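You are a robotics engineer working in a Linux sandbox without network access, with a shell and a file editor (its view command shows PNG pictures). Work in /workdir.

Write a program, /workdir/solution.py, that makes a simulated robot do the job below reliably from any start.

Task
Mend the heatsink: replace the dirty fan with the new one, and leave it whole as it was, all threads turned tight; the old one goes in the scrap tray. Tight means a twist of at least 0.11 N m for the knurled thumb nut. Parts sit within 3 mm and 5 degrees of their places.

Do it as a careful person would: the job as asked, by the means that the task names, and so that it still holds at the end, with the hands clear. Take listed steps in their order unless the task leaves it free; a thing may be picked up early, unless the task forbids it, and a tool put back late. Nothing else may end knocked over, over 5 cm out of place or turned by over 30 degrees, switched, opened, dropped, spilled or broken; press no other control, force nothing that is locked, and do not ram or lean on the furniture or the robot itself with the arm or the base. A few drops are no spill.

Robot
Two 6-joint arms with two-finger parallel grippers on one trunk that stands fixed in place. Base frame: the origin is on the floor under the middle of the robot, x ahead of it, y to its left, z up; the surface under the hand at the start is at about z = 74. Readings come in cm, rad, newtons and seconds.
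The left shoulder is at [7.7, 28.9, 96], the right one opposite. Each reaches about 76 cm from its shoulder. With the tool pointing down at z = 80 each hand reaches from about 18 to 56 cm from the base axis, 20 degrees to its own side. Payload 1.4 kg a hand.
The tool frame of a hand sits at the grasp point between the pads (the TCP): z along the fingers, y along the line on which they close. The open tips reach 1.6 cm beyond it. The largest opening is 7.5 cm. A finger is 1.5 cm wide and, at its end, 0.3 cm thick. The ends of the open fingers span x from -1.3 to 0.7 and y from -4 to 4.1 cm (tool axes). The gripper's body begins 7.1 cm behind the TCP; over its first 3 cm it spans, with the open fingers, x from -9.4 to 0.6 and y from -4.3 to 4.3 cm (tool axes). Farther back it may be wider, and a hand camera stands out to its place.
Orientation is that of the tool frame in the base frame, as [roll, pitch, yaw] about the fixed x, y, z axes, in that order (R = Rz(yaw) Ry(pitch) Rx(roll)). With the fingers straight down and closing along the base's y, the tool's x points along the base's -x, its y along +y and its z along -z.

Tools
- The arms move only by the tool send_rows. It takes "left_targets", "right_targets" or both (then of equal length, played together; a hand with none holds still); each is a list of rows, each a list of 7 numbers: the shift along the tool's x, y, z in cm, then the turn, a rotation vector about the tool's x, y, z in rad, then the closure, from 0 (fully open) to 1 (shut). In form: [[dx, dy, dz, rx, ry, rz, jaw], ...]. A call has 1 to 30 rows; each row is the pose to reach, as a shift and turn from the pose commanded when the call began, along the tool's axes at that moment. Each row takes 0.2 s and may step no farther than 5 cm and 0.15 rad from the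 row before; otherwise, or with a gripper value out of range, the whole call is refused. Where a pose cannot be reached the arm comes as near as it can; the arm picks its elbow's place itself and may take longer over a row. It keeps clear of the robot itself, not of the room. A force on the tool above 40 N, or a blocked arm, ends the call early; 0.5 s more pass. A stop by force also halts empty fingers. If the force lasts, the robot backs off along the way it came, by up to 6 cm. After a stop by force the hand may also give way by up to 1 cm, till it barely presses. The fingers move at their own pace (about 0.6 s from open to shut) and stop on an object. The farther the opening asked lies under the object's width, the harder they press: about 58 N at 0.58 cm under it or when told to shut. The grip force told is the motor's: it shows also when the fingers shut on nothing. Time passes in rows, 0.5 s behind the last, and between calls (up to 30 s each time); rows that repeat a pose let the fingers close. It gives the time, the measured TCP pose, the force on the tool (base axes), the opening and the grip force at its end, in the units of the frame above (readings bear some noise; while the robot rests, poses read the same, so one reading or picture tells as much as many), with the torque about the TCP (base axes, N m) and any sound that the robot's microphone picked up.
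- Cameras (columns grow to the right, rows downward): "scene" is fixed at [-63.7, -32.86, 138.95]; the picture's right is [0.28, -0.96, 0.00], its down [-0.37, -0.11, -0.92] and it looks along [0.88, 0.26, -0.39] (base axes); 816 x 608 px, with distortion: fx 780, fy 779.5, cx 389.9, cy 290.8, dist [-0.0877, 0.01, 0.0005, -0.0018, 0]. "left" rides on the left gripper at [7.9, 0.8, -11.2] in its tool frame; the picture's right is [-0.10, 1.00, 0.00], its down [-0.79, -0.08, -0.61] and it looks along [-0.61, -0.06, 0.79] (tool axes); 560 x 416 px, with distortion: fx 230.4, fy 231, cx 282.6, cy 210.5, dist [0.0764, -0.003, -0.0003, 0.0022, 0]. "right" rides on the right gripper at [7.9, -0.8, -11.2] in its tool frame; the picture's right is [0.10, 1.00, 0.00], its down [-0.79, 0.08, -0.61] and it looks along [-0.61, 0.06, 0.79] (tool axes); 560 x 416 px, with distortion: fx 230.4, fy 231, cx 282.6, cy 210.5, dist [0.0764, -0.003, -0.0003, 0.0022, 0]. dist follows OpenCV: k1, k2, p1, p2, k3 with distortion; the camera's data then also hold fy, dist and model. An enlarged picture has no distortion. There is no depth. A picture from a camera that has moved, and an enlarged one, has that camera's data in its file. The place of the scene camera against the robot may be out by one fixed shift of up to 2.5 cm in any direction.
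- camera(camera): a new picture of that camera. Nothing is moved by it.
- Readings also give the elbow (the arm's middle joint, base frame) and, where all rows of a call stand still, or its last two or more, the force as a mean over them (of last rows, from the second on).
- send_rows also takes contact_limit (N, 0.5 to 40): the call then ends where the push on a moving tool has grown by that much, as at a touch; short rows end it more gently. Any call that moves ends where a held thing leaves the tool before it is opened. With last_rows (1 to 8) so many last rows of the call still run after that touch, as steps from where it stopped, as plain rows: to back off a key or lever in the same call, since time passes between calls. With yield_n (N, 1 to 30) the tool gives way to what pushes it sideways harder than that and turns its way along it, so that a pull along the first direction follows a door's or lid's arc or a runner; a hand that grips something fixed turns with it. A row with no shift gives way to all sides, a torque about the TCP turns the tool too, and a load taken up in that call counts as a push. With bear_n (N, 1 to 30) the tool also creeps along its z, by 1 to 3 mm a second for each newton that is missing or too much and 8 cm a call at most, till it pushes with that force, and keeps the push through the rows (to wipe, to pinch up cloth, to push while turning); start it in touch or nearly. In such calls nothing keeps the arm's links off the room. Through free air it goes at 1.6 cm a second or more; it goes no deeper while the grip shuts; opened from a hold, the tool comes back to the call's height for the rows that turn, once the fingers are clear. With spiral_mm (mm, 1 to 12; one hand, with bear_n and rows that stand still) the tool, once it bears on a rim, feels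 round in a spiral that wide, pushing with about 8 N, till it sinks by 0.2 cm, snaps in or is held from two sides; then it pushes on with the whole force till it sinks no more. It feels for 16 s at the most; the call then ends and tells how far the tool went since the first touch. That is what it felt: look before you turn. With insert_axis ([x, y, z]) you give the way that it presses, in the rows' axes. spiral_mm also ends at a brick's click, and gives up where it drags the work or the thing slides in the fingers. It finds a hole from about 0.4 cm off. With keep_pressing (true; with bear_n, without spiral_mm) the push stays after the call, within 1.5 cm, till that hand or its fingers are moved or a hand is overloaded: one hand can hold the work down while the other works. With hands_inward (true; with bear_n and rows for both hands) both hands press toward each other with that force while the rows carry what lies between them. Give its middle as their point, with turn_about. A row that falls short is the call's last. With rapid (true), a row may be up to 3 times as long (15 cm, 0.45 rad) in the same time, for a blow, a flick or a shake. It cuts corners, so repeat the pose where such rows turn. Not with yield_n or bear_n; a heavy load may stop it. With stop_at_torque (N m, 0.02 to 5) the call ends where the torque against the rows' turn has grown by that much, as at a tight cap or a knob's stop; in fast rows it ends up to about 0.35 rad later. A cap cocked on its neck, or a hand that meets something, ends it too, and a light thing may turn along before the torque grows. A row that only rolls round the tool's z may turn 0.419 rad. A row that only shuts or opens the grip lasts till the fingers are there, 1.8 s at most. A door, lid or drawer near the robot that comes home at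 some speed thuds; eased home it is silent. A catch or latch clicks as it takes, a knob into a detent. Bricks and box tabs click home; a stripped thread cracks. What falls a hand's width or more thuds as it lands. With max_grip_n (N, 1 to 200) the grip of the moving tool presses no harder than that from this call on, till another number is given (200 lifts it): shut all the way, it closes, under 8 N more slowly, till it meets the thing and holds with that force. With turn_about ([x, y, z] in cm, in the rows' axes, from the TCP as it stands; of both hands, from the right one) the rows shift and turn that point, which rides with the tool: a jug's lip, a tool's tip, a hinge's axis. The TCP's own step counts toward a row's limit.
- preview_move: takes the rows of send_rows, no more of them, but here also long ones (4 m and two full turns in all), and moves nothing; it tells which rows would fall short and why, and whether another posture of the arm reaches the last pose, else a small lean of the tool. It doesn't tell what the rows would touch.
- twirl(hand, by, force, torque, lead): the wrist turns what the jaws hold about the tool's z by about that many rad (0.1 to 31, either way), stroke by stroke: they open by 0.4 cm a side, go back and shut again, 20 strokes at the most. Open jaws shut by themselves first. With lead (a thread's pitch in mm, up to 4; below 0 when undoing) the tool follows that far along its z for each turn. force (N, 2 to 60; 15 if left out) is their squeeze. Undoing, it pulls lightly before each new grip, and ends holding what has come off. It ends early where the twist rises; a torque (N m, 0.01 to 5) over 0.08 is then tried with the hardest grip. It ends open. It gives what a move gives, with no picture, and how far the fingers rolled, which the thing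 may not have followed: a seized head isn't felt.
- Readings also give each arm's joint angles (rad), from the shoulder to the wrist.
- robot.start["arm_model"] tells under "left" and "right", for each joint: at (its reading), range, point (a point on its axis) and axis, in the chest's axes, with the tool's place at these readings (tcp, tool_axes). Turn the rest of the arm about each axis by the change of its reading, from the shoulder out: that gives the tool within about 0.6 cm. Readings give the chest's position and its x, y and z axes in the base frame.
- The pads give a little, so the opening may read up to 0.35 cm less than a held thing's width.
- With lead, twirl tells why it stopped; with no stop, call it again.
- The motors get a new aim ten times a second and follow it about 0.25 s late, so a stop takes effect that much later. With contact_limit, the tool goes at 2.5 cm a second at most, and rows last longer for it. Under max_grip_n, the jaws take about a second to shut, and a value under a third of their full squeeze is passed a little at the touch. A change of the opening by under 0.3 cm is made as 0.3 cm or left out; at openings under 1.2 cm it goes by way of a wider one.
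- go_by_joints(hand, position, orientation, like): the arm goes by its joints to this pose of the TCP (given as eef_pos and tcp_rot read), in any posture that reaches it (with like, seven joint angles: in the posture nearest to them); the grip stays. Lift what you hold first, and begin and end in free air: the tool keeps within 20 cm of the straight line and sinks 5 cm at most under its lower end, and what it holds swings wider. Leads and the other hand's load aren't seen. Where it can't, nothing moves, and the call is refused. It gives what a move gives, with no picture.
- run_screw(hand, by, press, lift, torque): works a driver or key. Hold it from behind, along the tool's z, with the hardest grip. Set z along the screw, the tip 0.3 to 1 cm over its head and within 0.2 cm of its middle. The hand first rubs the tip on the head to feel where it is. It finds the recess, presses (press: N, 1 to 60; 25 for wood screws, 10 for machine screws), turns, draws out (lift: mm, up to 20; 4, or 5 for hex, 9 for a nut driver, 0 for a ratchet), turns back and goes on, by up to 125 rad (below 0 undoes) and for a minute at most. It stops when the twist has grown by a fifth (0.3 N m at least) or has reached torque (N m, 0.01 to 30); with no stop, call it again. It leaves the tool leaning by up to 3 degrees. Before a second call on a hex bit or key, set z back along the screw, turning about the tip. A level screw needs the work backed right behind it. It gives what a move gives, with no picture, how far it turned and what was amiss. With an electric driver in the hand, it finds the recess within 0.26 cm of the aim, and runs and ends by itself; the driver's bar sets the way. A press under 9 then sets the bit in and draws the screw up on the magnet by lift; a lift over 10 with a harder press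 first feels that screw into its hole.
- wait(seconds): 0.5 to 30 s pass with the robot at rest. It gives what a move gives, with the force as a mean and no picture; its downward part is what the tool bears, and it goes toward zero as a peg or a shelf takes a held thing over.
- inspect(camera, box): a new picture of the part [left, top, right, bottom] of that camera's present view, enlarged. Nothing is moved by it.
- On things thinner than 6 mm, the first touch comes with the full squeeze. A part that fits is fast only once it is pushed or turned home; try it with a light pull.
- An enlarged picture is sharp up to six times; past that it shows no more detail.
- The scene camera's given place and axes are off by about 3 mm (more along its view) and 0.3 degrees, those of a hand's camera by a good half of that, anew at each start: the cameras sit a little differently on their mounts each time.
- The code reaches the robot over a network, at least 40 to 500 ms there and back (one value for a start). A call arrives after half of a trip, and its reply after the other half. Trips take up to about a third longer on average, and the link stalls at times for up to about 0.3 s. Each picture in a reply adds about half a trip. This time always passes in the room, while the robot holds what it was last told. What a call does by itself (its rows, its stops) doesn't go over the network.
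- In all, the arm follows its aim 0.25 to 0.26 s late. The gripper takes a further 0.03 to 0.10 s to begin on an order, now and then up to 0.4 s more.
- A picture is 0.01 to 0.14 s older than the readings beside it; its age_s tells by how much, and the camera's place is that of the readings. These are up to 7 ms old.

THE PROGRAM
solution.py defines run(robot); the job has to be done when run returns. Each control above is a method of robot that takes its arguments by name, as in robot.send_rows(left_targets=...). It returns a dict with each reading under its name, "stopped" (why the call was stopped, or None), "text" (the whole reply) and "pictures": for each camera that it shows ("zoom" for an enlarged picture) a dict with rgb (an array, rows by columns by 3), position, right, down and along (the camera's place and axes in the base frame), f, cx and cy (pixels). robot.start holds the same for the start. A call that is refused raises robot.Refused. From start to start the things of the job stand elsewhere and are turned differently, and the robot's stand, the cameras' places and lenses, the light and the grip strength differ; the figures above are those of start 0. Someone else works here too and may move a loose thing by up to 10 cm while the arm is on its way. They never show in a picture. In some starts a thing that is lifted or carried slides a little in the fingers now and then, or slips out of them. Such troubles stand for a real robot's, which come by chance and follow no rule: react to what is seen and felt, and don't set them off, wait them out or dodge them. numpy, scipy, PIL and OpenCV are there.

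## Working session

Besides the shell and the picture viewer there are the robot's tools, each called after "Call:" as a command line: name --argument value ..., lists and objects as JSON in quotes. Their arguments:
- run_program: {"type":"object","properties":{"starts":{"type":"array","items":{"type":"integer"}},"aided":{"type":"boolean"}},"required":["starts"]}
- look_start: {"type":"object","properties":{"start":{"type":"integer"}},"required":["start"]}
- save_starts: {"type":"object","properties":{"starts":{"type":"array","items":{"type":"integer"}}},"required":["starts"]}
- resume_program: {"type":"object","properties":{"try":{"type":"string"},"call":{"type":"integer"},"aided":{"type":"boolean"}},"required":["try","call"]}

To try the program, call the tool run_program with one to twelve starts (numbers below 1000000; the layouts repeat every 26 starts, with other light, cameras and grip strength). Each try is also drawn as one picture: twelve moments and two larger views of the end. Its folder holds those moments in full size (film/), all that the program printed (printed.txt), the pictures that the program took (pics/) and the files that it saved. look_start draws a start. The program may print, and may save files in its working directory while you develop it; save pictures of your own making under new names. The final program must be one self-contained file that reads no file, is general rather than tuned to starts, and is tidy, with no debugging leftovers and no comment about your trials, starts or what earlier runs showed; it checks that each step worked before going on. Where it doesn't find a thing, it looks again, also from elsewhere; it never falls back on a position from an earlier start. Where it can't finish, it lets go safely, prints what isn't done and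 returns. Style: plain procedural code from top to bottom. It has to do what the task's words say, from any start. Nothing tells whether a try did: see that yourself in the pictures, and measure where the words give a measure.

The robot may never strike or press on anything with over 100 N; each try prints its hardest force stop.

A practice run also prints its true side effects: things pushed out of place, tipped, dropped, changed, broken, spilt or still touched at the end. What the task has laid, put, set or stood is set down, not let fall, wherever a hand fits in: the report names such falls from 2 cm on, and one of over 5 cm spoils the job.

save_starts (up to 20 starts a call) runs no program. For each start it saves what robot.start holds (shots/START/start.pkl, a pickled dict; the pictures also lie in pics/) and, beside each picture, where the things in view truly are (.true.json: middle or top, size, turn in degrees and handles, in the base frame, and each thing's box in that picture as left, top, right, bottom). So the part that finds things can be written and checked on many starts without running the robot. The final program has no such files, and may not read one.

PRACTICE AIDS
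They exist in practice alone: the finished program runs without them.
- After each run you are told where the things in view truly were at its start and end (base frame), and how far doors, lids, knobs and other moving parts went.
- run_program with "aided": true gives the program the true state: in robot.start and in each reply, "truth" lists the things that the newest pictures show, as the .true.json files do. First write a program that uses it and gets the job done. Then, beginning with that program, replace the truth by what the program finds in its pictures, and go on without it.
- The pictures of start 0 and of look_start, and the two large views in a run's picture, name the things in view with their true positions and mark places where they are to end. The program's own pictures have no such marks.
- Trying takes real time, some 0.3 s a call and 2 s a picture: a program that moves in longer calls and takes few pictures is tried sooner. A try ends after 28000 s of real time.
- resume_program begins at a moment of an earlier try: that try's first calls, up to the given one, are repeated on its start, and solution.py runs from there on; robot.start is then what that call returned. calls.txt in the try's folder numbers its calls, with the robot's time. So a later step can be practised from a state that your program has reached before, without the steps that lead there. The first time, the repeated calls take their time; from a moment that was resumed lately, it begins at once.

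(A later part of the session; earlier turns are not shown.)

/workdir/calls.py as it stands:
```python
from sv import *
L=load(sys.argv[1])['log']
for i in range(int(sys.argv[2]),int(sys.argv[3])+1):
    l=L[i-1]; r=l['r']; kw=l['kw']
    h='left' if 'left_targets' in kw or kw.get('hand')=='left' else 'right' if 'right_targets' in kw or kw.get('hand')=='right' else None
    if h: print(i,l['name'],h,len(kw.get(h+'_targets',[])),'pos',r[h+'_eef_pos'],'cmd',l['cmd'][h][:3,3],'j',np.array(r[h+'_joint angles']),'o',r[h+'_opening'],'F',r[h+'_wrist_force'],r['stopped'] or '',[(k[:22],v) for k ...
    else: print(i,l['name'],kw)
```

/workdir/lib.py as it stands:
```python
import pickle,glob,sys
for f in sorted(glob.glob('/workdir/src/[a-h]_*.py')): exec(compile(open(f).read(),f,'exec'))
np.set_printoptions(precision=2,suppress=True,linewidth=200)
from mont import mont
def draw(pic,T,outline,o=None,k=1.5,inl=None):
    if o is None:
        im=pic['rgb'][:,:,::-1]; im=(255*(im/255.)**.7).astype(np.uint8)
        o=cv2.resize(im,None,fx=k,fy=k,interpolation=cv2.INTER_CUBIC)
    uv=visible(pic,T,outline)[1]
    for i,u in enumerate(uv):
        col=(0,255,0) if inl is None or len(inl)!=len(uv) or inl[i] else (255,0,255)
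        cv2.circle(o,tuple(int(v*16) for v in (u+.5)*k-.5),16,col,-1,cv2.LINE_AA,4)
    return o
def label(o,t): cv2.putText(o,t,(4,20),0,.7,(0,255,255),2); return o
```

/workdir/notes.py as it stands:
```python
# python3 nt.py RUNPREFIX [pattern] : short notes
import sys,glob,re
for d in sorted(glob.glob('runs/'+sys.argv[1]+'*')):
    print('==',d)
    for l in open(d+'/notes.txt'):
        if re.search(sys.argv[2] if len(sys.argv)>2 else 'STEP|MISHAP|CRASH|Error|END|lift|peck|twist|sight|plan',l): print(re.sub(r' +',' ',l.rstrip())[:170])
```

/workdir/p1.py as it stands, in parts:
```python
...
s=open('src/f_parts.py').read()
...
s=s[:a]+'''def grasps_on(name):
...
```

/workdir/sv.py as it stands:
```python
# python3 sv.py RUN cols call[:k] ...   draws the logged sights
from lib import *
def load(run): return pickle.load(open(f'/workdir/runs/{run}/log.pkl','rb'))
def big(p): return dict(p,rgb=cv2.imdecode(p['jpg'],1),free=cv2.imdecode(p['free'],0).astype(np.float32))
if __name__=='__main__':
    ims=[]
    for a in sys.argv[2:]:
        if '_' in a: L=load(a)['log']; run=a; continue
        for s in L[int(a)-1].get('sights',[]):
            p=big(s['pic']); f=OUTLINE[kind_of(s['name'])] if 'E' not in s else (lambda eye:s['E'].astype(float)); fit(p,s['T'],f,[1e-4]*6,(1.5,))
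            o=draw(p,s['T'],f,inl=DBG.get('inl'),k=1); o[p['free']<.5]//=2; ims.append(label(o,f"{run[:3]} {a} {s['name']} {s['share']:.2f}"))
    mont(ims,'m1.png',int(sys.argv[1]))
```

```bash
cd /workdir && python3 sv.py 4 038_start319 316 318 327 333 038_start320 467 481 499 506; python3 notes.py 038_start320 '.' | sed -n '/STEP tighten the first/,$p' | head -16; python3 calls.py 038_start319 318 328 | cut -c1-170
```

```text
[464] STEP tighten the first nut 1026 None
[464] plan first nut 0.34 right tilt 12 turn 0 goal [2.5 2.5 9.15] 45
[467] sight first nut 0.84 [ 0.32 3.95 0.08 -0.09 0.09 -5.05]
[469] sight first nut 0.90 [-1.59 0.62 -0. -0.01 0.02 8.5 ]
[474] grasp [-1.68 0.4 -0.06]
[481] sight first nut held 0.76 [-0.92 0.82 0.11 0.16 -0.14 -0. ]
[484] learn right [ 1.44 -1.1 0.16 0.05 0. -0.23] 24.73
[489] peck [-0.74 -1.76 -1.33] [ 0.07 -0.23 -0.01] hover [ 0.63 -0.21 0.7 ]
[492] peck [ 2.37 0.49 -1.3 ] [ 1.03 -0.11 -163.83] hover [ 0.63 -0.21 0.7 ]
[499] sight first nut 0.42 [ 2.69 -6.9 -0.05 -0.01 -0. 0. ]
[499] MISHAP the first nut does not show on its stud @ put_on_nut tighten come_to_nut nut_rise
[506] sight first nut 0.33 [ 2.41 -6.64 0.16 0.01 -0.01 0. ]
[506] MISHAP the first nut does not show on its stud @ put_on_nut tighten come_to_nut nut_rise
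[513] sight first nut 0.38 [ 2.84 -5.32 -0.09 -0.01 0. 0. ]
[513] MISHAP the first nut does not show on its stud @ put_on_nut tighten come_to_nut nut_rise
[520] sight first nut 0.36 [ 3.17 -6.06 -0.05 -0.01 -0. 0. ]
318 inspect {'camera': 'right', 'box': [188, 86, 405, 292]}
319 send_rows right 4 pos [19.32, -11.42, 76.35] cmd [ 19.21 -11.33  76.95] j [0.56 0.5  0.   2.33 0.5  1.25 0.97] o 7.5 F [-1.0, 0.2, 0.1]  
320 send_rows right 2 pos [19.23, -11.31, 76.35] cmd [ 19.21 -11.33  76.35] j [0.57 0.5  0.   2.33 0.5  1.25 0.98] o 7.5 F [0.1, 0.2, -0.3]  
321 send_rows right 1 pos [19.23, -11.31, 76.34] cmd [ 19.1  -11.24  76.35] j [0.57 0.5  0.   2.33 0.5  1.25 0.98] o 7.5 F [0.3, -1.4, 0.8]  
322 send_rows right 1 pos [19.11, -11.28, 76.26] cmd [ 19.1  -11.24  76.35] j [0.57 0.51 0.   2.34 0.49 1.25 0.98] o 5.95 F [0.5, -1.5, -0.1]  
323 send_rows right 11 pos [19.14, -11.4, 78.53] cmd [ 19.1  -11.24  76.35] j [0.56 0.43 0.   2.33 0.59 1.25 0.97] o 5.95 F [0.1, 0.7, -0.8]  
324 send_rows right 11 pos [19.34, -11.6, 89.13] cmd [ 19.24 -11.36  78.89] j [0.56 0.15 0.   2.15 1.05 1.26 0.96] o 5.95 F [2.3, 0.5, -2.5]  
325 send_rows right 20 pos [37.85, -0.81, 87.41] cmd [ 19.2  -11.54  89.76] j [0.51 0.79 0.   1.25 1.18 1.21 1.25] o 5.95 F [-0.8, -0.1, 0.7]  
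326 inspect {'camera': 'right', 'box': [192, 86, 379, 248]}
327 inspect {'camera': 'right', 'box': [201, 110, 387, 288]}
328 send_rows right 5 pos [37.95, -0.78, 86.67] cmd [37.86 -0.77 87.39] j [0.51 0.79 0.   1.28 1.15 1.21 1.25] o 5.95 F [3.2, 0.2, 0.8]  
```

View /workdir/m1.png

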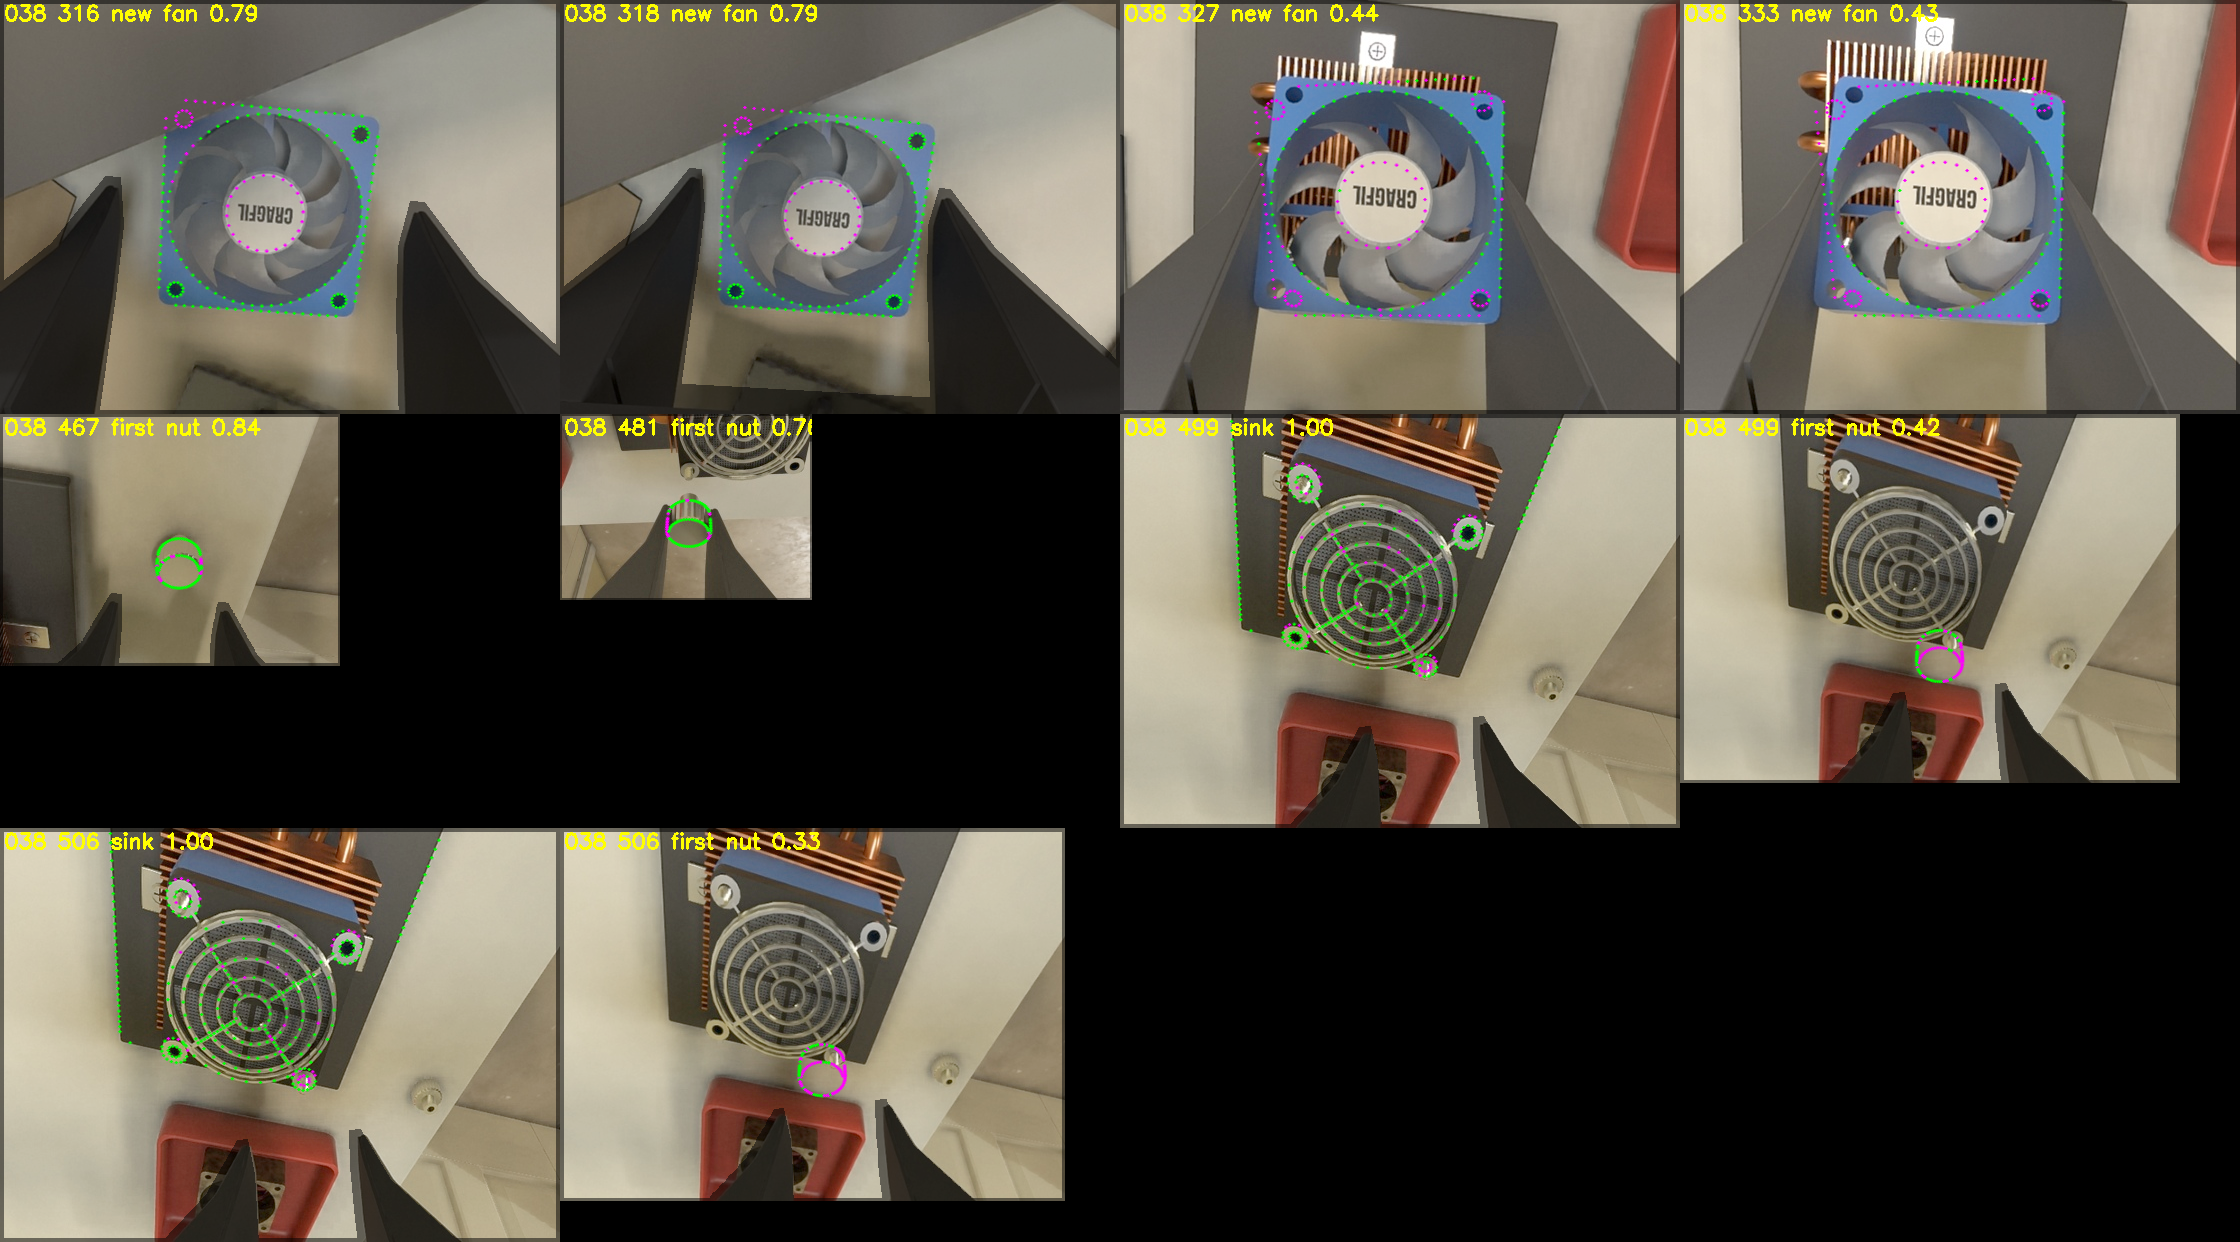

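```bash
cd /workdir && python3 - <<'E'
import glob,re
num=lambda x:[float(v) for v in re.findall(r'-?\d+\.?\d*',x)]
for d in sorted(glob.glob('runs/031*')+glob.glob('runs/038*')):
    txt=open(d+'/notes.txt').read()
    for part in re.split(r'STEP ',txt):
        if not part.startswith('tighten'): continue
        L=part.split('\n'); p=[num(l) for l in L if 'peck' in l]; s=[num(l)[3] for l in L if 'stroke' in l]
        if len(p)>1: print(d[5:],len(p),'peck',p[-2][1:4],p[-1][3],int(p[-1][6]),'| first-final %.2f'%(s[0]-s[-1]) if s else '', ['%.2f'%(a-b) for a,b in zip(s,s[1:4])], s[-1:] )
E
python3 - <<'E'
from sv import *
L=load('038_start320')['log']
print([(i+1,round(s['share'],2)) for i,l in enumerate(L) for s in l.get('sights',[]) if i>495 and s['name']=='first nut'])
for run in ('038_start312','038_start313','038_start314','038_start315','038_start316','038_start317','038_start321'):
    L=load(run)['log']; a=[s['share'] for l in L for s in l.get('sights',[]) if 'nut' in s['name'] and s['T'][2,3]>82]; print(run,np.percentile(a,[0,5,25,50]))
E
python3 notes.py 038_start320 'lift'; python3 calls.py 038_start320 238 248 | cut -c1-170;  python3 sv.py 4 038_start320 243 247 258 136
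```

```text
031_start108 2 peck [0.83, 0.64, -3.84] -4.79 -178 | first-final 4.07 ['0.38', '0.38', '0.39'] [-0.47]
031_start108 2 peck [-2.11, 0.74, -1.33] -3.66 -178 | first-final 3.73 ['0.36', '0.36', '0.40'] [-0.77]
031_start115 2 peck [0.3, -0.24, -2.07] -2.23 -178 | first-final 4.02 ['0.33', '0.36', '0.31'] [-0.09]
031_start115 2 peck [1.23, 1.17, -2.84] -2.16 178 | first-final 3.78 ['0.30', '0.42', '0.38'] [-0.55]
031_start119 2 peck [0.26, 0.53, -2.32] -2.41 -178 | first-final 4.96 ['0.49', '0.38', '0.34'] [-0.45]
031_start119 2 peck [-0.03, -0.54, -2.76] -3.13 -178 | first-final 3.71 ['0.27', '0.44', '0.37'] [-0.61]
031_start120 2 peck [-0.45, -0.22, -3.18] -3.36 -178 | first-final 3.88 ['0.35', '0.38', '0.40'] [-0.2]
031_start120 2 peck [-0.05, -1.29, -3.31] -3.87 -178 | first-final 3.84 ['0.47', '0.37', '0.39'] [-0.46]
031_start126 15 peck [-0.51, -1.12, -2.25] -3.06 -178 | first-final 3.80 ['0.50', '0.30', '0.42'] [-0.2]
031_start126 2 peck [-0.18, -0.91, -3.02] -4.04 -178 | first-final 3.60 ['0.18', '0.41', '0.36'] [-0.56]
031_start201 2 peck [-1.52, 0.57, -2.52] -5.03 -179 | first-final 3.81 ['0.26', '0.35', '0.31'] [0.53]
031_start201 2 peck [0.72, 0.74, -2.76] -2.88 -178 | first-final 3.85 ['0.27', '0.36', '0.20'] [0.58]
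031_start202 12 peck [1.67, 0.55, -3.06] -3.95 -178 | first-final 3.94 ['0.46', '0.29', '0.44'] [0.04]
031_start202 2 peck [1.02, 0.62, -2.6] -3.07 -178 | first-final 3.74 ['0.38', '0.40', '0.40'] [0.46]
031_start205 11 peck [0.78, 1.79, -2.78] -3.81 -178 | first-final 3.89 ['0.38', '0.37', '0.39'] [0.38]
031_start205 2 peck [0.21, 1.73, -2.62] -3.24 -178 | first-final 3.95 ['0.41', '0.49', '0.37'] [0.17]
038_start312 2 peck [-0.96, 1.94, -1.12] -3.7 -178 | first-final 3.84 ['0.31', '0.39', '0.43'] [-0.08]
038_start312 2 peck [0.5, 0.21, -2.59] -3.28 -178 | first-final 3.83 ['0.39', '0.42', '0.37'] [0.04]
038_start313 2 peck [0.11, -0.02, -1.36] -2.34 -178 | first-final 4.15 ['0.37', '0.37', '0.43'] [0.01]
038_start313 2 peck [0.05, -0.18, -2.9] -3.59 -178 | first-final 3.91 ['0.32', '0.36', '0.35'] [-0.28]
038_start314 2 peck [0.96, 0.84, -3.65] -4.51 -178 | first-final 3.74 ['0.41', '0.24', '0.38'] [0.27]
038_start314 2 peck [0.4, 0.58, -2.12] -2.69 -164 | first-final 3.83 ['0.19', '0.29', '0.17'] [-0.09]
038_start315 4 peck [0.22, 0.17, -2.99] -2.75 -178 | first-final 3.82 ['0.38', '0.35', '0.45'] [0.58]
038_start315 2 peck [-1.1, -0.71, -1.28] -3.27 -178 | first-final 4.33 ['0.54', '0.36', '0.31'] [0.21]
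038_start316 7 peck [0.78, 0.85, -2.09] -3.11 -178 | first-final 3.80 ['0.30', '0.29', '0.32'] [0.01]
038_start316 7 peck [1.02, 0.56, -3.04] -3.38 -178 | first-final 3.78 ['0.44', '0.32', '0.41'] [0.04]
038_start317 5 peck [0.4, 1.07, -2.6] -2.8 -163 | first-final 3.75 ['0.43', '0.34', '0.35'] [-0.1]
038_start317 2 peck [-0.07, 0.91, -2.86] -2.59 -178 | first-final 3.82 ['0.32', '0.46', '0.34'] [0.4]
038_start320 2 peck [-0.74, -1.76, -1.33] -1.3 -163  [] []
038_start321 2 peck [-2.07, -0.86, -1.43] -4.6 -178 | first-final 3.97 ['0.43', '0.38', '0.38'] [-0.18]
038_start321 2 peck [0.3, 0.63, -3.47] -3.52 -178 | first-final 3.77 ['0.40', '0.39', '0.35'] [-0.46]
[(499, 0.42), (504, 0.45), (506, 0.33), (511, 0.49), (513, 0.38), (518, 0.5), (520, 0.36), (525, 0.49), (527, 0.38), (532, 0.47), (534, 0.41), (539, 0.55), (541, 0.37), (546, 0.5), (548, 0.35), (553, 0.55), (555, 0.32), (560, 0.5), (562, 0.33)]
038_start312 [0.66 0.78 0.85 0.88]
038_start313 [0.65 0.67 0.75 0.81]
038_start314 [0.66 0.78 0.82 0.85]
038_start315 [0.61 0.72 0.77 0.82]
038_start316 [0.56 0.76 0.82 0.84]
038_start317 [0.53 0.69 0.78 0.81]
038_start321 [0.55 0.75 0.83 0.88]
== runs/038_start320
[102] lift -0.02
[116] lift 0.02
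[127] lift 0.71
[216] lift 0.02
[227] lift 0.04
[238] lift 0.65
238 inspect {'camera': 'right', 'box': [113, 0, 382, 237]}
239 send_rows right 3 pos [41.88, -0.97, 87.66] cmd [41.97 -0.96 87.4 ] j [ 0.69  0.8   0.    1.1   1.28  1.34 -1.79] o 1.67 F [-0.4, -0.2, -1.0]  
240 inspect {'camera': 'right', 'box': [117, 0, 379, 232]}
241 send_rows right 2 pos [41.84, -1.14, 89.44] cmd [41.97 -0.96 88.07] j [ 0.68  0.8   0.    1.03  1.36  1.33 -1.79] o 1.67 F [0.5, -0.4, -1.0]  
242 send_rows right 26 pos [49.25, -29.69, 80.2] cmd [41.91 -1.02 89.91] j [0.01 0.71 0.   1.57 0.63 1.63 0.22] o 1.67 F [-0.6, 0.9, 0.7]  
243 inspect {'camera': 'right', 'box': [228, 123, 323, 236]}
244 send_rows right 14 pos [49.43, -29.63, 76.9] cmd [ 49.17 -29.89  79.75] j [0.01 0.78 0.   1.59 0.53 1.62 0.22] o 1.67 F [-2.1, 0.7, 0.6]  
245 send_rows right 1 pos [49.3, -29.62, 76.65] cmd [ 49.15 -29.9   76.31] j [0.01 0.78 0.   1.61 0.52 1.62 0.22] o 3.57 F [-0.6, 0.5, 0.3]  
246 send_rows right 6 pos [48.93, -29.66, 78.82] cmd [ 49.15 -29.9   76.31] j [0.01 0.74 0.   1.58 0.6  1.62 0.22] o 3.57 F [2.0, 0.3, -1.7]  
247 inspect {'camera': 'right', 'box': [214, 95, 325, 227]}
248 wait {'seconds': 0.5}
```

View /workdir/m1.png

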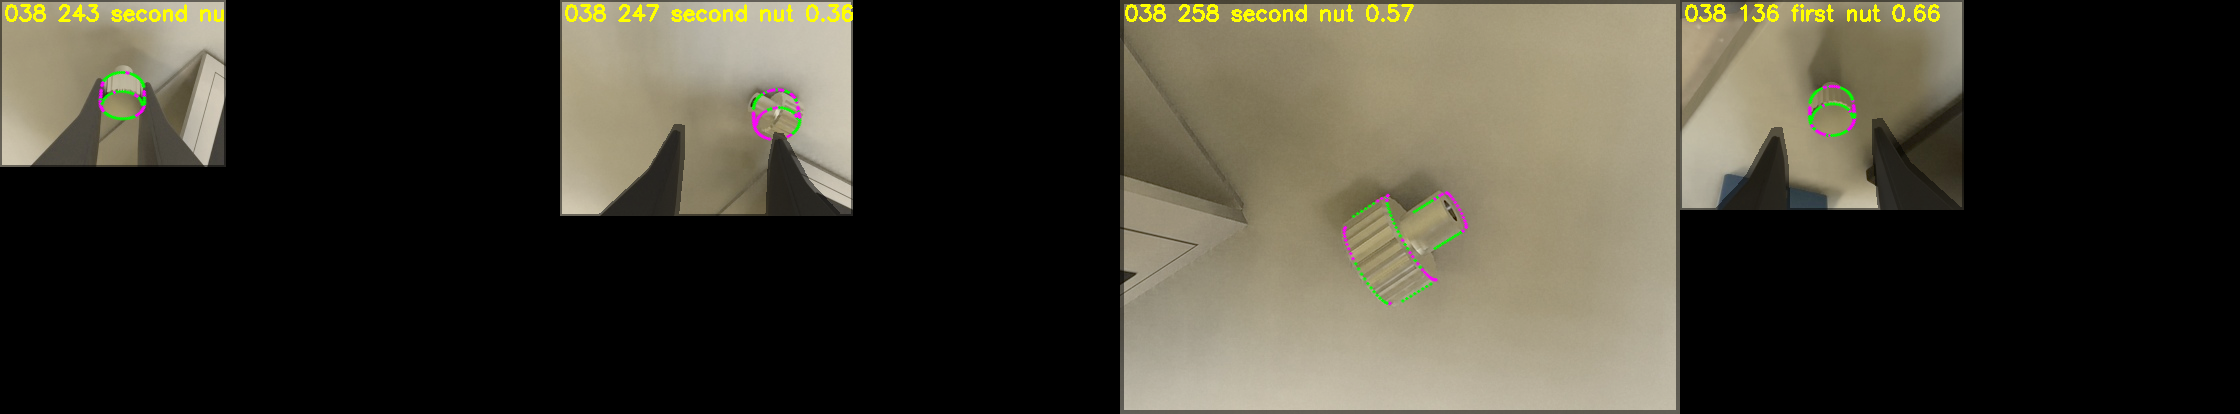

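```bash
cd /workdir; wc -l src/*; cat src/a_geo.py src/b_models.py src/c_vision.py
```

```text
   87 src/a_geo.py
  121 src/b_models.py
  164 src/c_vision.py
  298 src/d_arm.py
  229 src/e_look.py
  320 src/f_parts.py
  195 src/g_nuts.py
   73 src/h_job.py
   62 src/z_dev.py
 1549 total
"""Replaces the dirty fan of a heatsink. Lengths are in cm; poses are 4 x 4 matrices."""
import cv2
import numpy as np
from scipy.spatial.transform import Rotation

rad = np.radians
TABLE = 74.0
HANDS = ('left', 'right')


# ---------------------------------------------------------------- poses

def pose(R=np.eye(3), p=(0, 0, 0)):
    T = np.eye(4)
    T[:3, :3], T[:3, 3] = R, p
    return T


def inv(T):
    return pose(T[:3, :3].T, -T[:3, :3].T @ T[:3, 3])


def rotv(v):
    return cv2.Rodrigues(np.array(v, float))[0]


def logr(R):
    return Rotation.from_matrix(R).as_rotvec()


def rz(degrees):
    return rotv([0, 0, rad(degrees)])


def spin(degrees):
    return pose(rz(degrees))


def app(T, points):
    return np.asarray(points, float) @ T[:3, :3].T + T[:3, 3]


def diff(A, B):
    """Shift and turn, in base axes, that lead from pose B to pose A."""
    return np.r_[A[:3, 3] - B[:3, 3], logr(A[:3, :3] @ B[:3, :3].T)]


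def shift(T, step):
    return pose(rotv(step[3:]) @ T[:3, :3], T[:3, 3] + step[:3])


def up(T, z):
    return pose(T[:3, :3], T[:3, 3] + [0, 0, z])


def norm(v):
    return float(np.linalg.norm(v))


def unit(v):
    return v / (np.linalg.norm(v, axis=-1, keepdims=True) + 1e-12)


def wrap(degrees, period=360):
    return (degrees + period / 2) % period - period / 2


def yaw_of(T):
    return np.degrees(np.arctan2(T[1, 0], T[0, 0]))


def lean_of(T):
    return np.degrees(np.arccos(np.clip(T[2, 2], -1, 1)))


def lies(T):
    return lean_of(T) > 45


def rigid(axes, place):
    u, _, v = np.linalg.svd(np.array(axes).T)
    return pose(u @ v, place)


def corners(a, b, high, low=0):
    return np.array([(x, y, z) for x in (-a, a) for y in (-b, b) for z in (low, high)], float)


# ---------------------------------------------------------------- outlines of the things
# An outline has one row per edge point: place, direction of the edge, outward direction, and
# polarity (1: brighter outside, -1: darker outside, 0: either) and, for a wire, its radius.
# It depends on the eye's place.


def line(a, b, outward, polarity, n, wire=0):
    a, b = np.array(a, float), np.array(b, float)
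    places = a + (b - a) * (np.arange(n)[:, None] + 0.5) / n
    return np.c_[places, np.tile(np.r_[unit(b - a), outward, polarity, wire], (n, 1))]


def circle(centre, radius, polarity, n, wire=0):
    a = (np.arange(n) + 0.5) * 2 * np.pi / n
    c, s = np.cos(a), np.sin(a)
    outward = np.c_[c, s, 0 * a]
    return np.c_[centre + radius * outward, -s, c, 0 * a, outward, np.tile((polarity, wire), (n, 1))]


def rod(eye, core, radius):
    """Both flanks of a round rod that runs along the given core."""
    side = unit(np.cross(core[:, 3:6], eye - core[:, :3]))
    return np.vstack([np.c_[core[:, :3] + s * radius * side, core[:, 3:6], s * side, core[:, 9:]]
                      for s in (-1, 1)])


def block(eye, a, b, low, high, polarity, n):
    """The level edges that bound a box against its background."""
    edges = []
    for x, y in ((1, 0), (-1, 0), (0, 1), (0, -1)):
        outward, along = np.array([x, y, 0]), np.array([y, x, 0]) * (np.array([a, b, 0]) - 0.4)
        middle = outward * [a, b, 0]
        middle = middle + [0, 0, low if (eye - middle) @ outward > 0 else high]
        edges.append(line(middle - along, middle + along, outward, polarity, n))
    return np.vstack(edges)


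def holes(height, radius, polarity, n, wire=0):
    return [circle((x, y, height), radius, polarity, n, wire) for x in (-2.5, 2.5) for y in (-2.5, 2.5)]


def facing(eye, edges):
    return ((eye - edges[:, :3]) * edges[:, 6:9]).sum(1) > 0


def sink_outline(eye):
    """The edges of the base plate that the fins, the pipes and the stack leave in view."""
    edges = block(eye, 7.993, 6.491, 0.394, 1.0, 1, 50)
    for a, b, high in ((4.2, 4.0, 6.0), (6.0, 2.8, 4.5), (3.5, 3.5, 11.3)):
        near, far = ((np.array(c) - edges[:, :3]) / (eye - edges[:, :3] + 1e-9) for c in ((-a, -b, 1), (a, b, high)))
        edges = edges[np.maximum(near, far).min(1) < np.maximum(np.minimum(near, far).max(1), 0)]
    return edges


def rest_outline(eye):
    return block(eye, 4.5, 9, 0.1, 0.3, 1, 80)


def tray_outline(eye):
    """From close by, the inner rim of a near wall stands in for its foot, which may be out of view."""
    outer, inner = block(eye, 6.5, 6, 0.3, 3.5, 1, 60), block(eye, 6.2, 5.7, 3.5, 3.5, 0, 60)
    return np.where((facing(eye, outer) & (norm(eye) < 24))[:, None], inner, outer)


def fan_outline(eye):
    return np.vstack([block(eye, 3, 3, 0, 2.51, 0, 20), circle((0, 0, 2.51), 2.84, 0, 60),
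                      circle((0, 0, 2.437), 1.125, -1, 24), *holes(2.51, 0.225, 1, 12)])


def filter_outline(eye):
    bars = [line(rz(a) @ (0.3, 0.1 * s, 0.62), rz(a) @ (2.5, 0.1 * s, 0.62), rz(a) @ (0, s, 0), 1, 6)
            for a in (0, 90, 180, 270) for s in (-1, 1)]
    return np.vstack([block(eye, 3, 3, 0, 0.71, 1, 24), circle((0, 0, 0.62), 2.683, -1, 48),
                      *bars, *holes(0.71, 0.225, 1, 8)])


def guard_outline(eye):
    rings = [circle((0, 0, 0.735), radius, 0, n, 0.077)
             for radius, n in ((0.597, 16), (1.147, 24), (1.697, 32), (2.247, 32), (2.738, 32))]
    spokes = [line((0.5 * x, 0.5 * y, 0.59), (1.7 * x, 1.7 * y, 0.59), (x, -y, 0), 0, 12, 0.077)
              for x in (-1, 1) for y in (-1, 1)]
    eyelets = np.vstack(holes(0.168, 0.46, 0, 16))
    eyelets[facing(eye, eyelets), 2] = 0.02
    return np.vstack([*rings, *spokes, eyelets, *holes(0.168, 0.227, 0, 10)])


def nut_outline(eye):
    top, under, rim = circle((0, 0, 1.945), 0.905, 0, 64), circle((0, 0, 1.0), 0.903, 0, 64), circle((0, 0, 2.04), 0.83, 0, 48)
    flanks = rod(eye, line((0, 0, 1.1), (0, 0, 1.85), (0, 0, 0), 0, 8), 0.92)
    if eye[2] > 0.3 * norm(eye):
        return np.vstack([top[~facing(eye, top)], under[facing(eye, under)], rim[facing(eye, rim)], flanks])
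    foot, stem = circle((0, 0, 0), 0.37, 0, 28), rod(eye, line((0, 0, 0.05), (0, 0, 0.75), (0, 0, 0), 0, 12), 0.39)
    return np.vstack([rim[facing(eye, rim) != (eye[2] > 2)], under[facing(eye, under)], foot[facing(eye, foot) != (eye[2] < 0)],
                      flanks, stem])


FINGER = np.array([[-4.005, 0.118, -2.648], [-1.639, -0.029, 0.071], [-0.369, -0.059, 1.304],
                   [0.616, -0.031, 1.401], [0.776, 0.115, 1.49], [0.771, 0.644, -1.435], [0.788, 1.99, -4.686]])


def finger_outline(opening):
    edges = []
    for s in (-1, 1):
        P = (FINGER + [0, opening / 2, 0]) * [1, s, 1]
        for a, side, n in ((0, -1, 16), (1, -1, 10), (2, -1, 8), (4, 1, 16), (5, 1, 20)):
            trim = (P[a + 1] - P[a]) * 0.06
            edges.append(line(P[a] + trim, P[a + 1] - trim, (0, side * s, 0), 1, n))
    return np.vstack(edges)


OUTLINE = {'sink': sink_outline, 'rest': rest_outline, 'tray': tray_outline, 'new fan': fan_outline,
           'dirty fan': fan_outline, 'filter': filter_outline, 'guard': guard_outline, 'nut': nut_outline}
SIZE = {'sink': (8, 6.5, 1), 'rest': (4.5, 9, 1.2), 'tray': (6.5, 6, 3.5), 'new fan': (3, 3, 2.5),
        'dirty fan': (3, 3, 2.5), 'filter': (3, 3, 0.7), 'guard': (3, 3, 0.8), 'nut': (0.9, 0.9, 2)}
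TURNS = {'sink': 180, 'rest': 180, 'tray': 180, 'new fan': 90, 'dirty fan': 90, 'filter': 90, 'guard': 90, 'nut': 1}
# Where a thing shows its colour (half sides and height), and the bounds of its blue-to-red ratio.
TINT = {'sink': (7.3, 5.8, 1, 0.55, 1.7), 'rest': (3.5, 6, 0.3, 0.65, 1.7), 'tray': (3, 3, 1.5, 0, 0.48),
        'new fan': (2.2, 2.2, 2.5, 1.25, 99), 'dirty fan': (2.2, 2.2, 2.5, 0, 0.9)}
# A nut that lies on its side, in a level frame under the middle of its head.
LYING = pose(rotv([0, np.pi / 2, 0]), (-1.52, 0, 0.9))


# ---------------------------------------------------------------- finding outlines in pictures
# A picture carries 'camera', the camera's pose in the base frame, and 'free', a mask of the pixels
# that the robot's own hand does not cover.

def project(picture, points):
    X = app(inv(picture['camera']), points)
    z = np.maximum(X[..., 2], 0.5)
    x, y = X[..., 0] / z, X[..., 1] / z
    if 'dist' in picture:
        k1, k2, p1, p2, _ = picture['dist']
        r = np.minimum(x * x + y * y, 4)
        k = 1 + k1 * r + k2 * r * r
        x, y = x * k + 2 * p1 * x * y + p2 * (r + 2 * x * x), y * k + p1 * (r + 2 * y * y) + 2 * p2 * x * y
    return np.stack([picture['cx'] + picture['f'] * x, picture['cy'] + picture.get('fy', picture['f']) * y], -1) - 0.5


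def sample(image, uv):
    uv = uv.astype(np.float32)
    return cv2.remap(image, uv[..., 0], uv[..., 1], cv2.INTER_LINEAR, borderMode=cv2.BORDER_CONSTANT)


def cover(picture, solids):
    """A copy of the picture in which the convex solids (lists of points) count as covered."""
    free = picture.get('free', np.ones(picture['rgb'].shape[:2], np.float32)).copy()
    free[:4], free[-4:], free[:, :4], free[:, -4:] = 0, 0, 0, 0
    for points in solids:
        uv = np.clip(project(picture, points), -1e4, 1e4).astype(np.int32)
        cv2.fillConvexPoly(free, cv2.convexHull(uv), 0)
    return dict(picture, free=free)


def shrunk(picture, k):
    """An undistorted picture at k times its size."""
    M, size = np.float32([[k, 0, (k - 1) / 2], [0, k, (k - 1) / 2]]), tuple(int(k * n) for n in picture['free'].shape[::-1])
    return dict(picture, rgb=cv2.warpAffine(cv2.GaussianBlur(picture['rgb'], (0, 0), 0.35 / k), M, size),
                free=cv2.warpAffine(picture['free'], M, size), **{key: k * picture[key] for key in ('f', 'cx', 'cy')})


def visible(picture, T, outline):
    """The outline's points that show: base-frame places, pixels, pixel normals and kinds."""
    E = outline(app(inv(T), picture['camera'][:3, 3]))
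    places = app(T, E[:, :3])
    uv = project(picture, places)
    along, outward = (project(picture, app(T, E[:, :3] + 0.01 * E[:, k:k + 3])) - uv for k in (3, 6))
    normals = unit(along)[:, ::-1] * [-1, 1]
    normals *= np.where((normals * outward).sum(1) < 0, -1, 1)[:, None]
    keep = sample(picture['free'], uv[None])[0] > 0.99
    return places[keep], uv[keep], normals[keep], E[keep, 9:], keep


def nearest_edges(image, uv, normals, polarity, width, reach):
    """For each point, how many pixels along its normal the best edge lies, and whether there is one.
    A wire is a pair of opposite edges, width pixels to either side."""
    steps = np.arange(-reach - 1, reach + 1.01, 0.5)
    along = (normals[:, ::-1] * [-1, 1])[:, None]
    changes = []
    for side in (-1, 1):
        rays = uv[:, None] + normals[:, None] * (steps + side * width[:, None])[..., None]
        profile = sum(sample(image, rays + k * along) for k in (-2, -1, 0, 1, 2)) / 5
        changes.append(profile[:, 2:] - profile[:, :-2])
    pair = (changes[0] * changes[1]).mean(2) * np.where(width > 0, -1, 1)[:, None]
    slope = np.where(polarity[:, None] == 0, np.sqrt(np.maximum(pair, -0.3 * pair)), changes[0].mean(2) * polarity[:, None])
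    peaks = (slope[:, 1:-1] >= slope[:, :-2]) & (slope[:, 1:-1] > slope[:, 2:])
    merit = np.where(peaks, slope[:, 1:-1], 0) * np.exp(-0.5 * (steps[2:-2] / (reach + 0.5)) ** 2)
    row, best = np.arange(len(uv)), merit.argmax(1) + 1
    a, b, c = slope[row, best - 1], slope[row, best], slope[row, best + 1]
    offset = steps[best + 1] + np.clip(0.25 * (a - c) / np.minimum(a - 2 * b + c, -1e-6), -0.5, 0.5)
    return offset, (merit.max(1) > 0) & (b > 1.2 + 0.015 * profile[row, best + 1].mean(1))


def fit(picture, T, outline, spread, reaches=(8, 6, 4, 3, 2, 2, 1.5)):
    """Draws pose T onto the picture's edges; spread is how far it may be off (cm and rad, base axes).
    Gives the pose, the share of outline points that lie on an edge, and the fit's information matrix."""
    image = cv2.GaussianBlur(picture['rgb'].astype(np.float32), (0, 0), 0.8)
    first, stiffness = T, np.diag(0.5 / np.array(spread) ** 2)
    for reach in reaches:
        places, uv, normals, kinds, keep = visible(picture, T, outline)
        if len(uv) < 30:
            return first, 0.0, np.zeros((6, 6))
        widths = kinds[:, 1] * picture['f'] / app(inv(picture['camera']), places)[:, 2]
        offset, found = nearest_edges(image, uv, normals, kinds[:, 0], widths, reach)
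        pull = np.stack([((project(picture, places + 1e-4 * e) - uv) * normals).sum(1) * 1e4 for e in np.eye(3)], 1)
        J = np.c_[pull, np.cross(places - T[:3, 3], pull)]
        step = np.zeros(6)
        for width in (0.5, 0.35, 0.25, 0.2):
            weight = found / (1 + ((offset - J @ step) / max(width * reach, 0.6)) ** 2) ** 2
            information = (J.T * weight) @ J
            step = np.linalg.solve(information + stiffness, (J.T * weight) @ offset + stiffness @ diff(first, T))
        T = shift(T, step)
    DBG.update(keep=keep, q=uv + normals * offset[:, None], n=normals, J=J, inl=found & (abs(offset - J @ step) < 0.8), uv=uv)
    return T, float((found & (abs(offset - J @ step) < 0.8)).mean()), information


def from_above(picture, centre, radius, cell):
    """The picture redrawn on the level square round centre (rows along x), and which cells it shows."""
    steps = np.arange(-round(radius / cell), round(radius / cell) + 1) * cell
    ground = centre + np.stack(np.meshgrid(steps, steps, [0], indexing='ij'), -1)[:, :, 0]
    uv = project(picture, ground)
    blur = 0.4 * cell * picture['f'] / norm(picture['camera'][:3, 3] - centre)
    image = cv2.GaussianBlur(picture['rgb'].astype(np.float32), (0, 0), max(blur, 0.5))
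    ahead = app(inv(picture['camera']), ground)[..., 2] > 2
    return sample(image, uv), (sample(picture['free'], uv) > 0.99) & ahead


def search(picture, guesses, outline, size, radius, count=4):
    """Slides each guessed pose up to radius over the level; gives the poses that meet most edges."""
    cell = max(size[:2]) / 22
    half = int((np.hypot(*size[:2]) + size[2] * 1.5) / cell)
    centre, eye = app(guesses[0], (0, 0, size[2])), picture['camera'][:3, 3]
    image, shown = from_above(picture, centre, radius + half * cell, cell)
    image = np.log(image + 25)
    gx, gy = (cv2.Sobel(image, cv2.CV_32F, 1 - k, k) / 8 for k in (1, 0))
    field = np.dstack([(gx * gx - gy * gy).mean(2), 2 * (gx * gy).mean(2)])
    field /= np.linalg.norm(field, axis=2, keepdims=True) + 0.02 ** 2
    field = cv2.GaussianBlur(field * cv2.erode(np.float32(shown), np.ones((3, 3)))[..., None], (0, 0), 1.0)
    found = []
    for T in guesses:
        E = outline(app(inv(T), eye))
        a, b = (app(T, E[:, :3] + 0.01 * k * E[:, 3:6]) - eye for k in (0, 1))
        a, b = ((eye + p * ((centre[2] - eye[2]) / p[:, 2:]) - centre)[:, :2] / cell for p in (a, b))
        angle = 2 * np.arctan2(*(b - a).T[::-1])
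        template = np.zeros((2 * half + 1, 2 * half + 1, 2), np.float32)
        np.add.at(template, tuple(np.clip(np.round(a).astype(int) + half, 0, 2 * half).T),
                  -np.c_[np.cos(angle), np.sin(angle)] / len(E))
        score = cv2.matchTemplate(field, template, cv2.TM_CCORR)
        i, j = np.nonzero(score >= cv2.dilate(score, np.ones((9, 9))))
        for k in np.argsort(-score[i, j])[:count]:
            step = (np.array([i[k], j[k]]) - (len(score) - 1) / 2) * cell
            found.append((score[i[k], j[k]], shift(T, np.r_[step, 0, 0, 0, 0])))
    found.sort(key=lambda item: -item[0])
    DBG['scores'] = [s for s, _ in found[:count]]
    return [T for _, T in found[:count]]


def has_tint(picture, T, kind):
    if kind not in TINT:
        return True
    a, b, z, low, high = TINT[kind]
    uv = project(picture, app(T, corners(a, b, z, z)))[None]
    colours = sample(cv2.blur(picture['rgb'], (3, 3)), uv)[0][sample(picture['free'], uv)[0] > 0.99] + 3.0
    return len(colours) == 0 or low < np.median(colours[:, 2] / colours[:, 0]) < high


def detect(picture, kind, guesses, radius, spread, count=4):
    """The best fit of a thing within radius of the guessed poses: pose, share and information."""
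    outline, best = OUTLINE[kind], (guesses[0], 0.0, None)
    scale = picture['f'] * max(SIZE[kind][:2]) / norm(picture['camera'][:3, 3] - guesses[0][:3, 3])
    reaches = [max(r * np.clip(scale / 140, 0.5, 1.6), 2) for r in (10, 8, 6, 4, 3, 2, 1)] + [1.5]
    for T in search(picture, guesses, outline, SIZE[kind], radius, count):
        result = fit(picture, T, outline, spread, reaches)
        if result[1] > best[1] and visible(picture, result[0], outline)[4].mean() > 0.45 and has_tint(picture, result[0], kind):
            best = result
    return best


def turned(T, kind, span=None):
    """Pose T at turns about the vertical: all that look different, or those within span degrees."""
    period, step = (360, 12) if lies(T) else (TURNS[kind], 4 if kind == 'guard' else 6)
    angles = np.arange(0, period, step) if span is None else step * np.arange(-(span // step), span // step + 1)
    pivot = app(T, (0, 0, 1.5))
    return [pose(rz(a), pivot) @ pose(p=-pivot) @ T for a in angles if abs(a) < period]
DBG = {}
```

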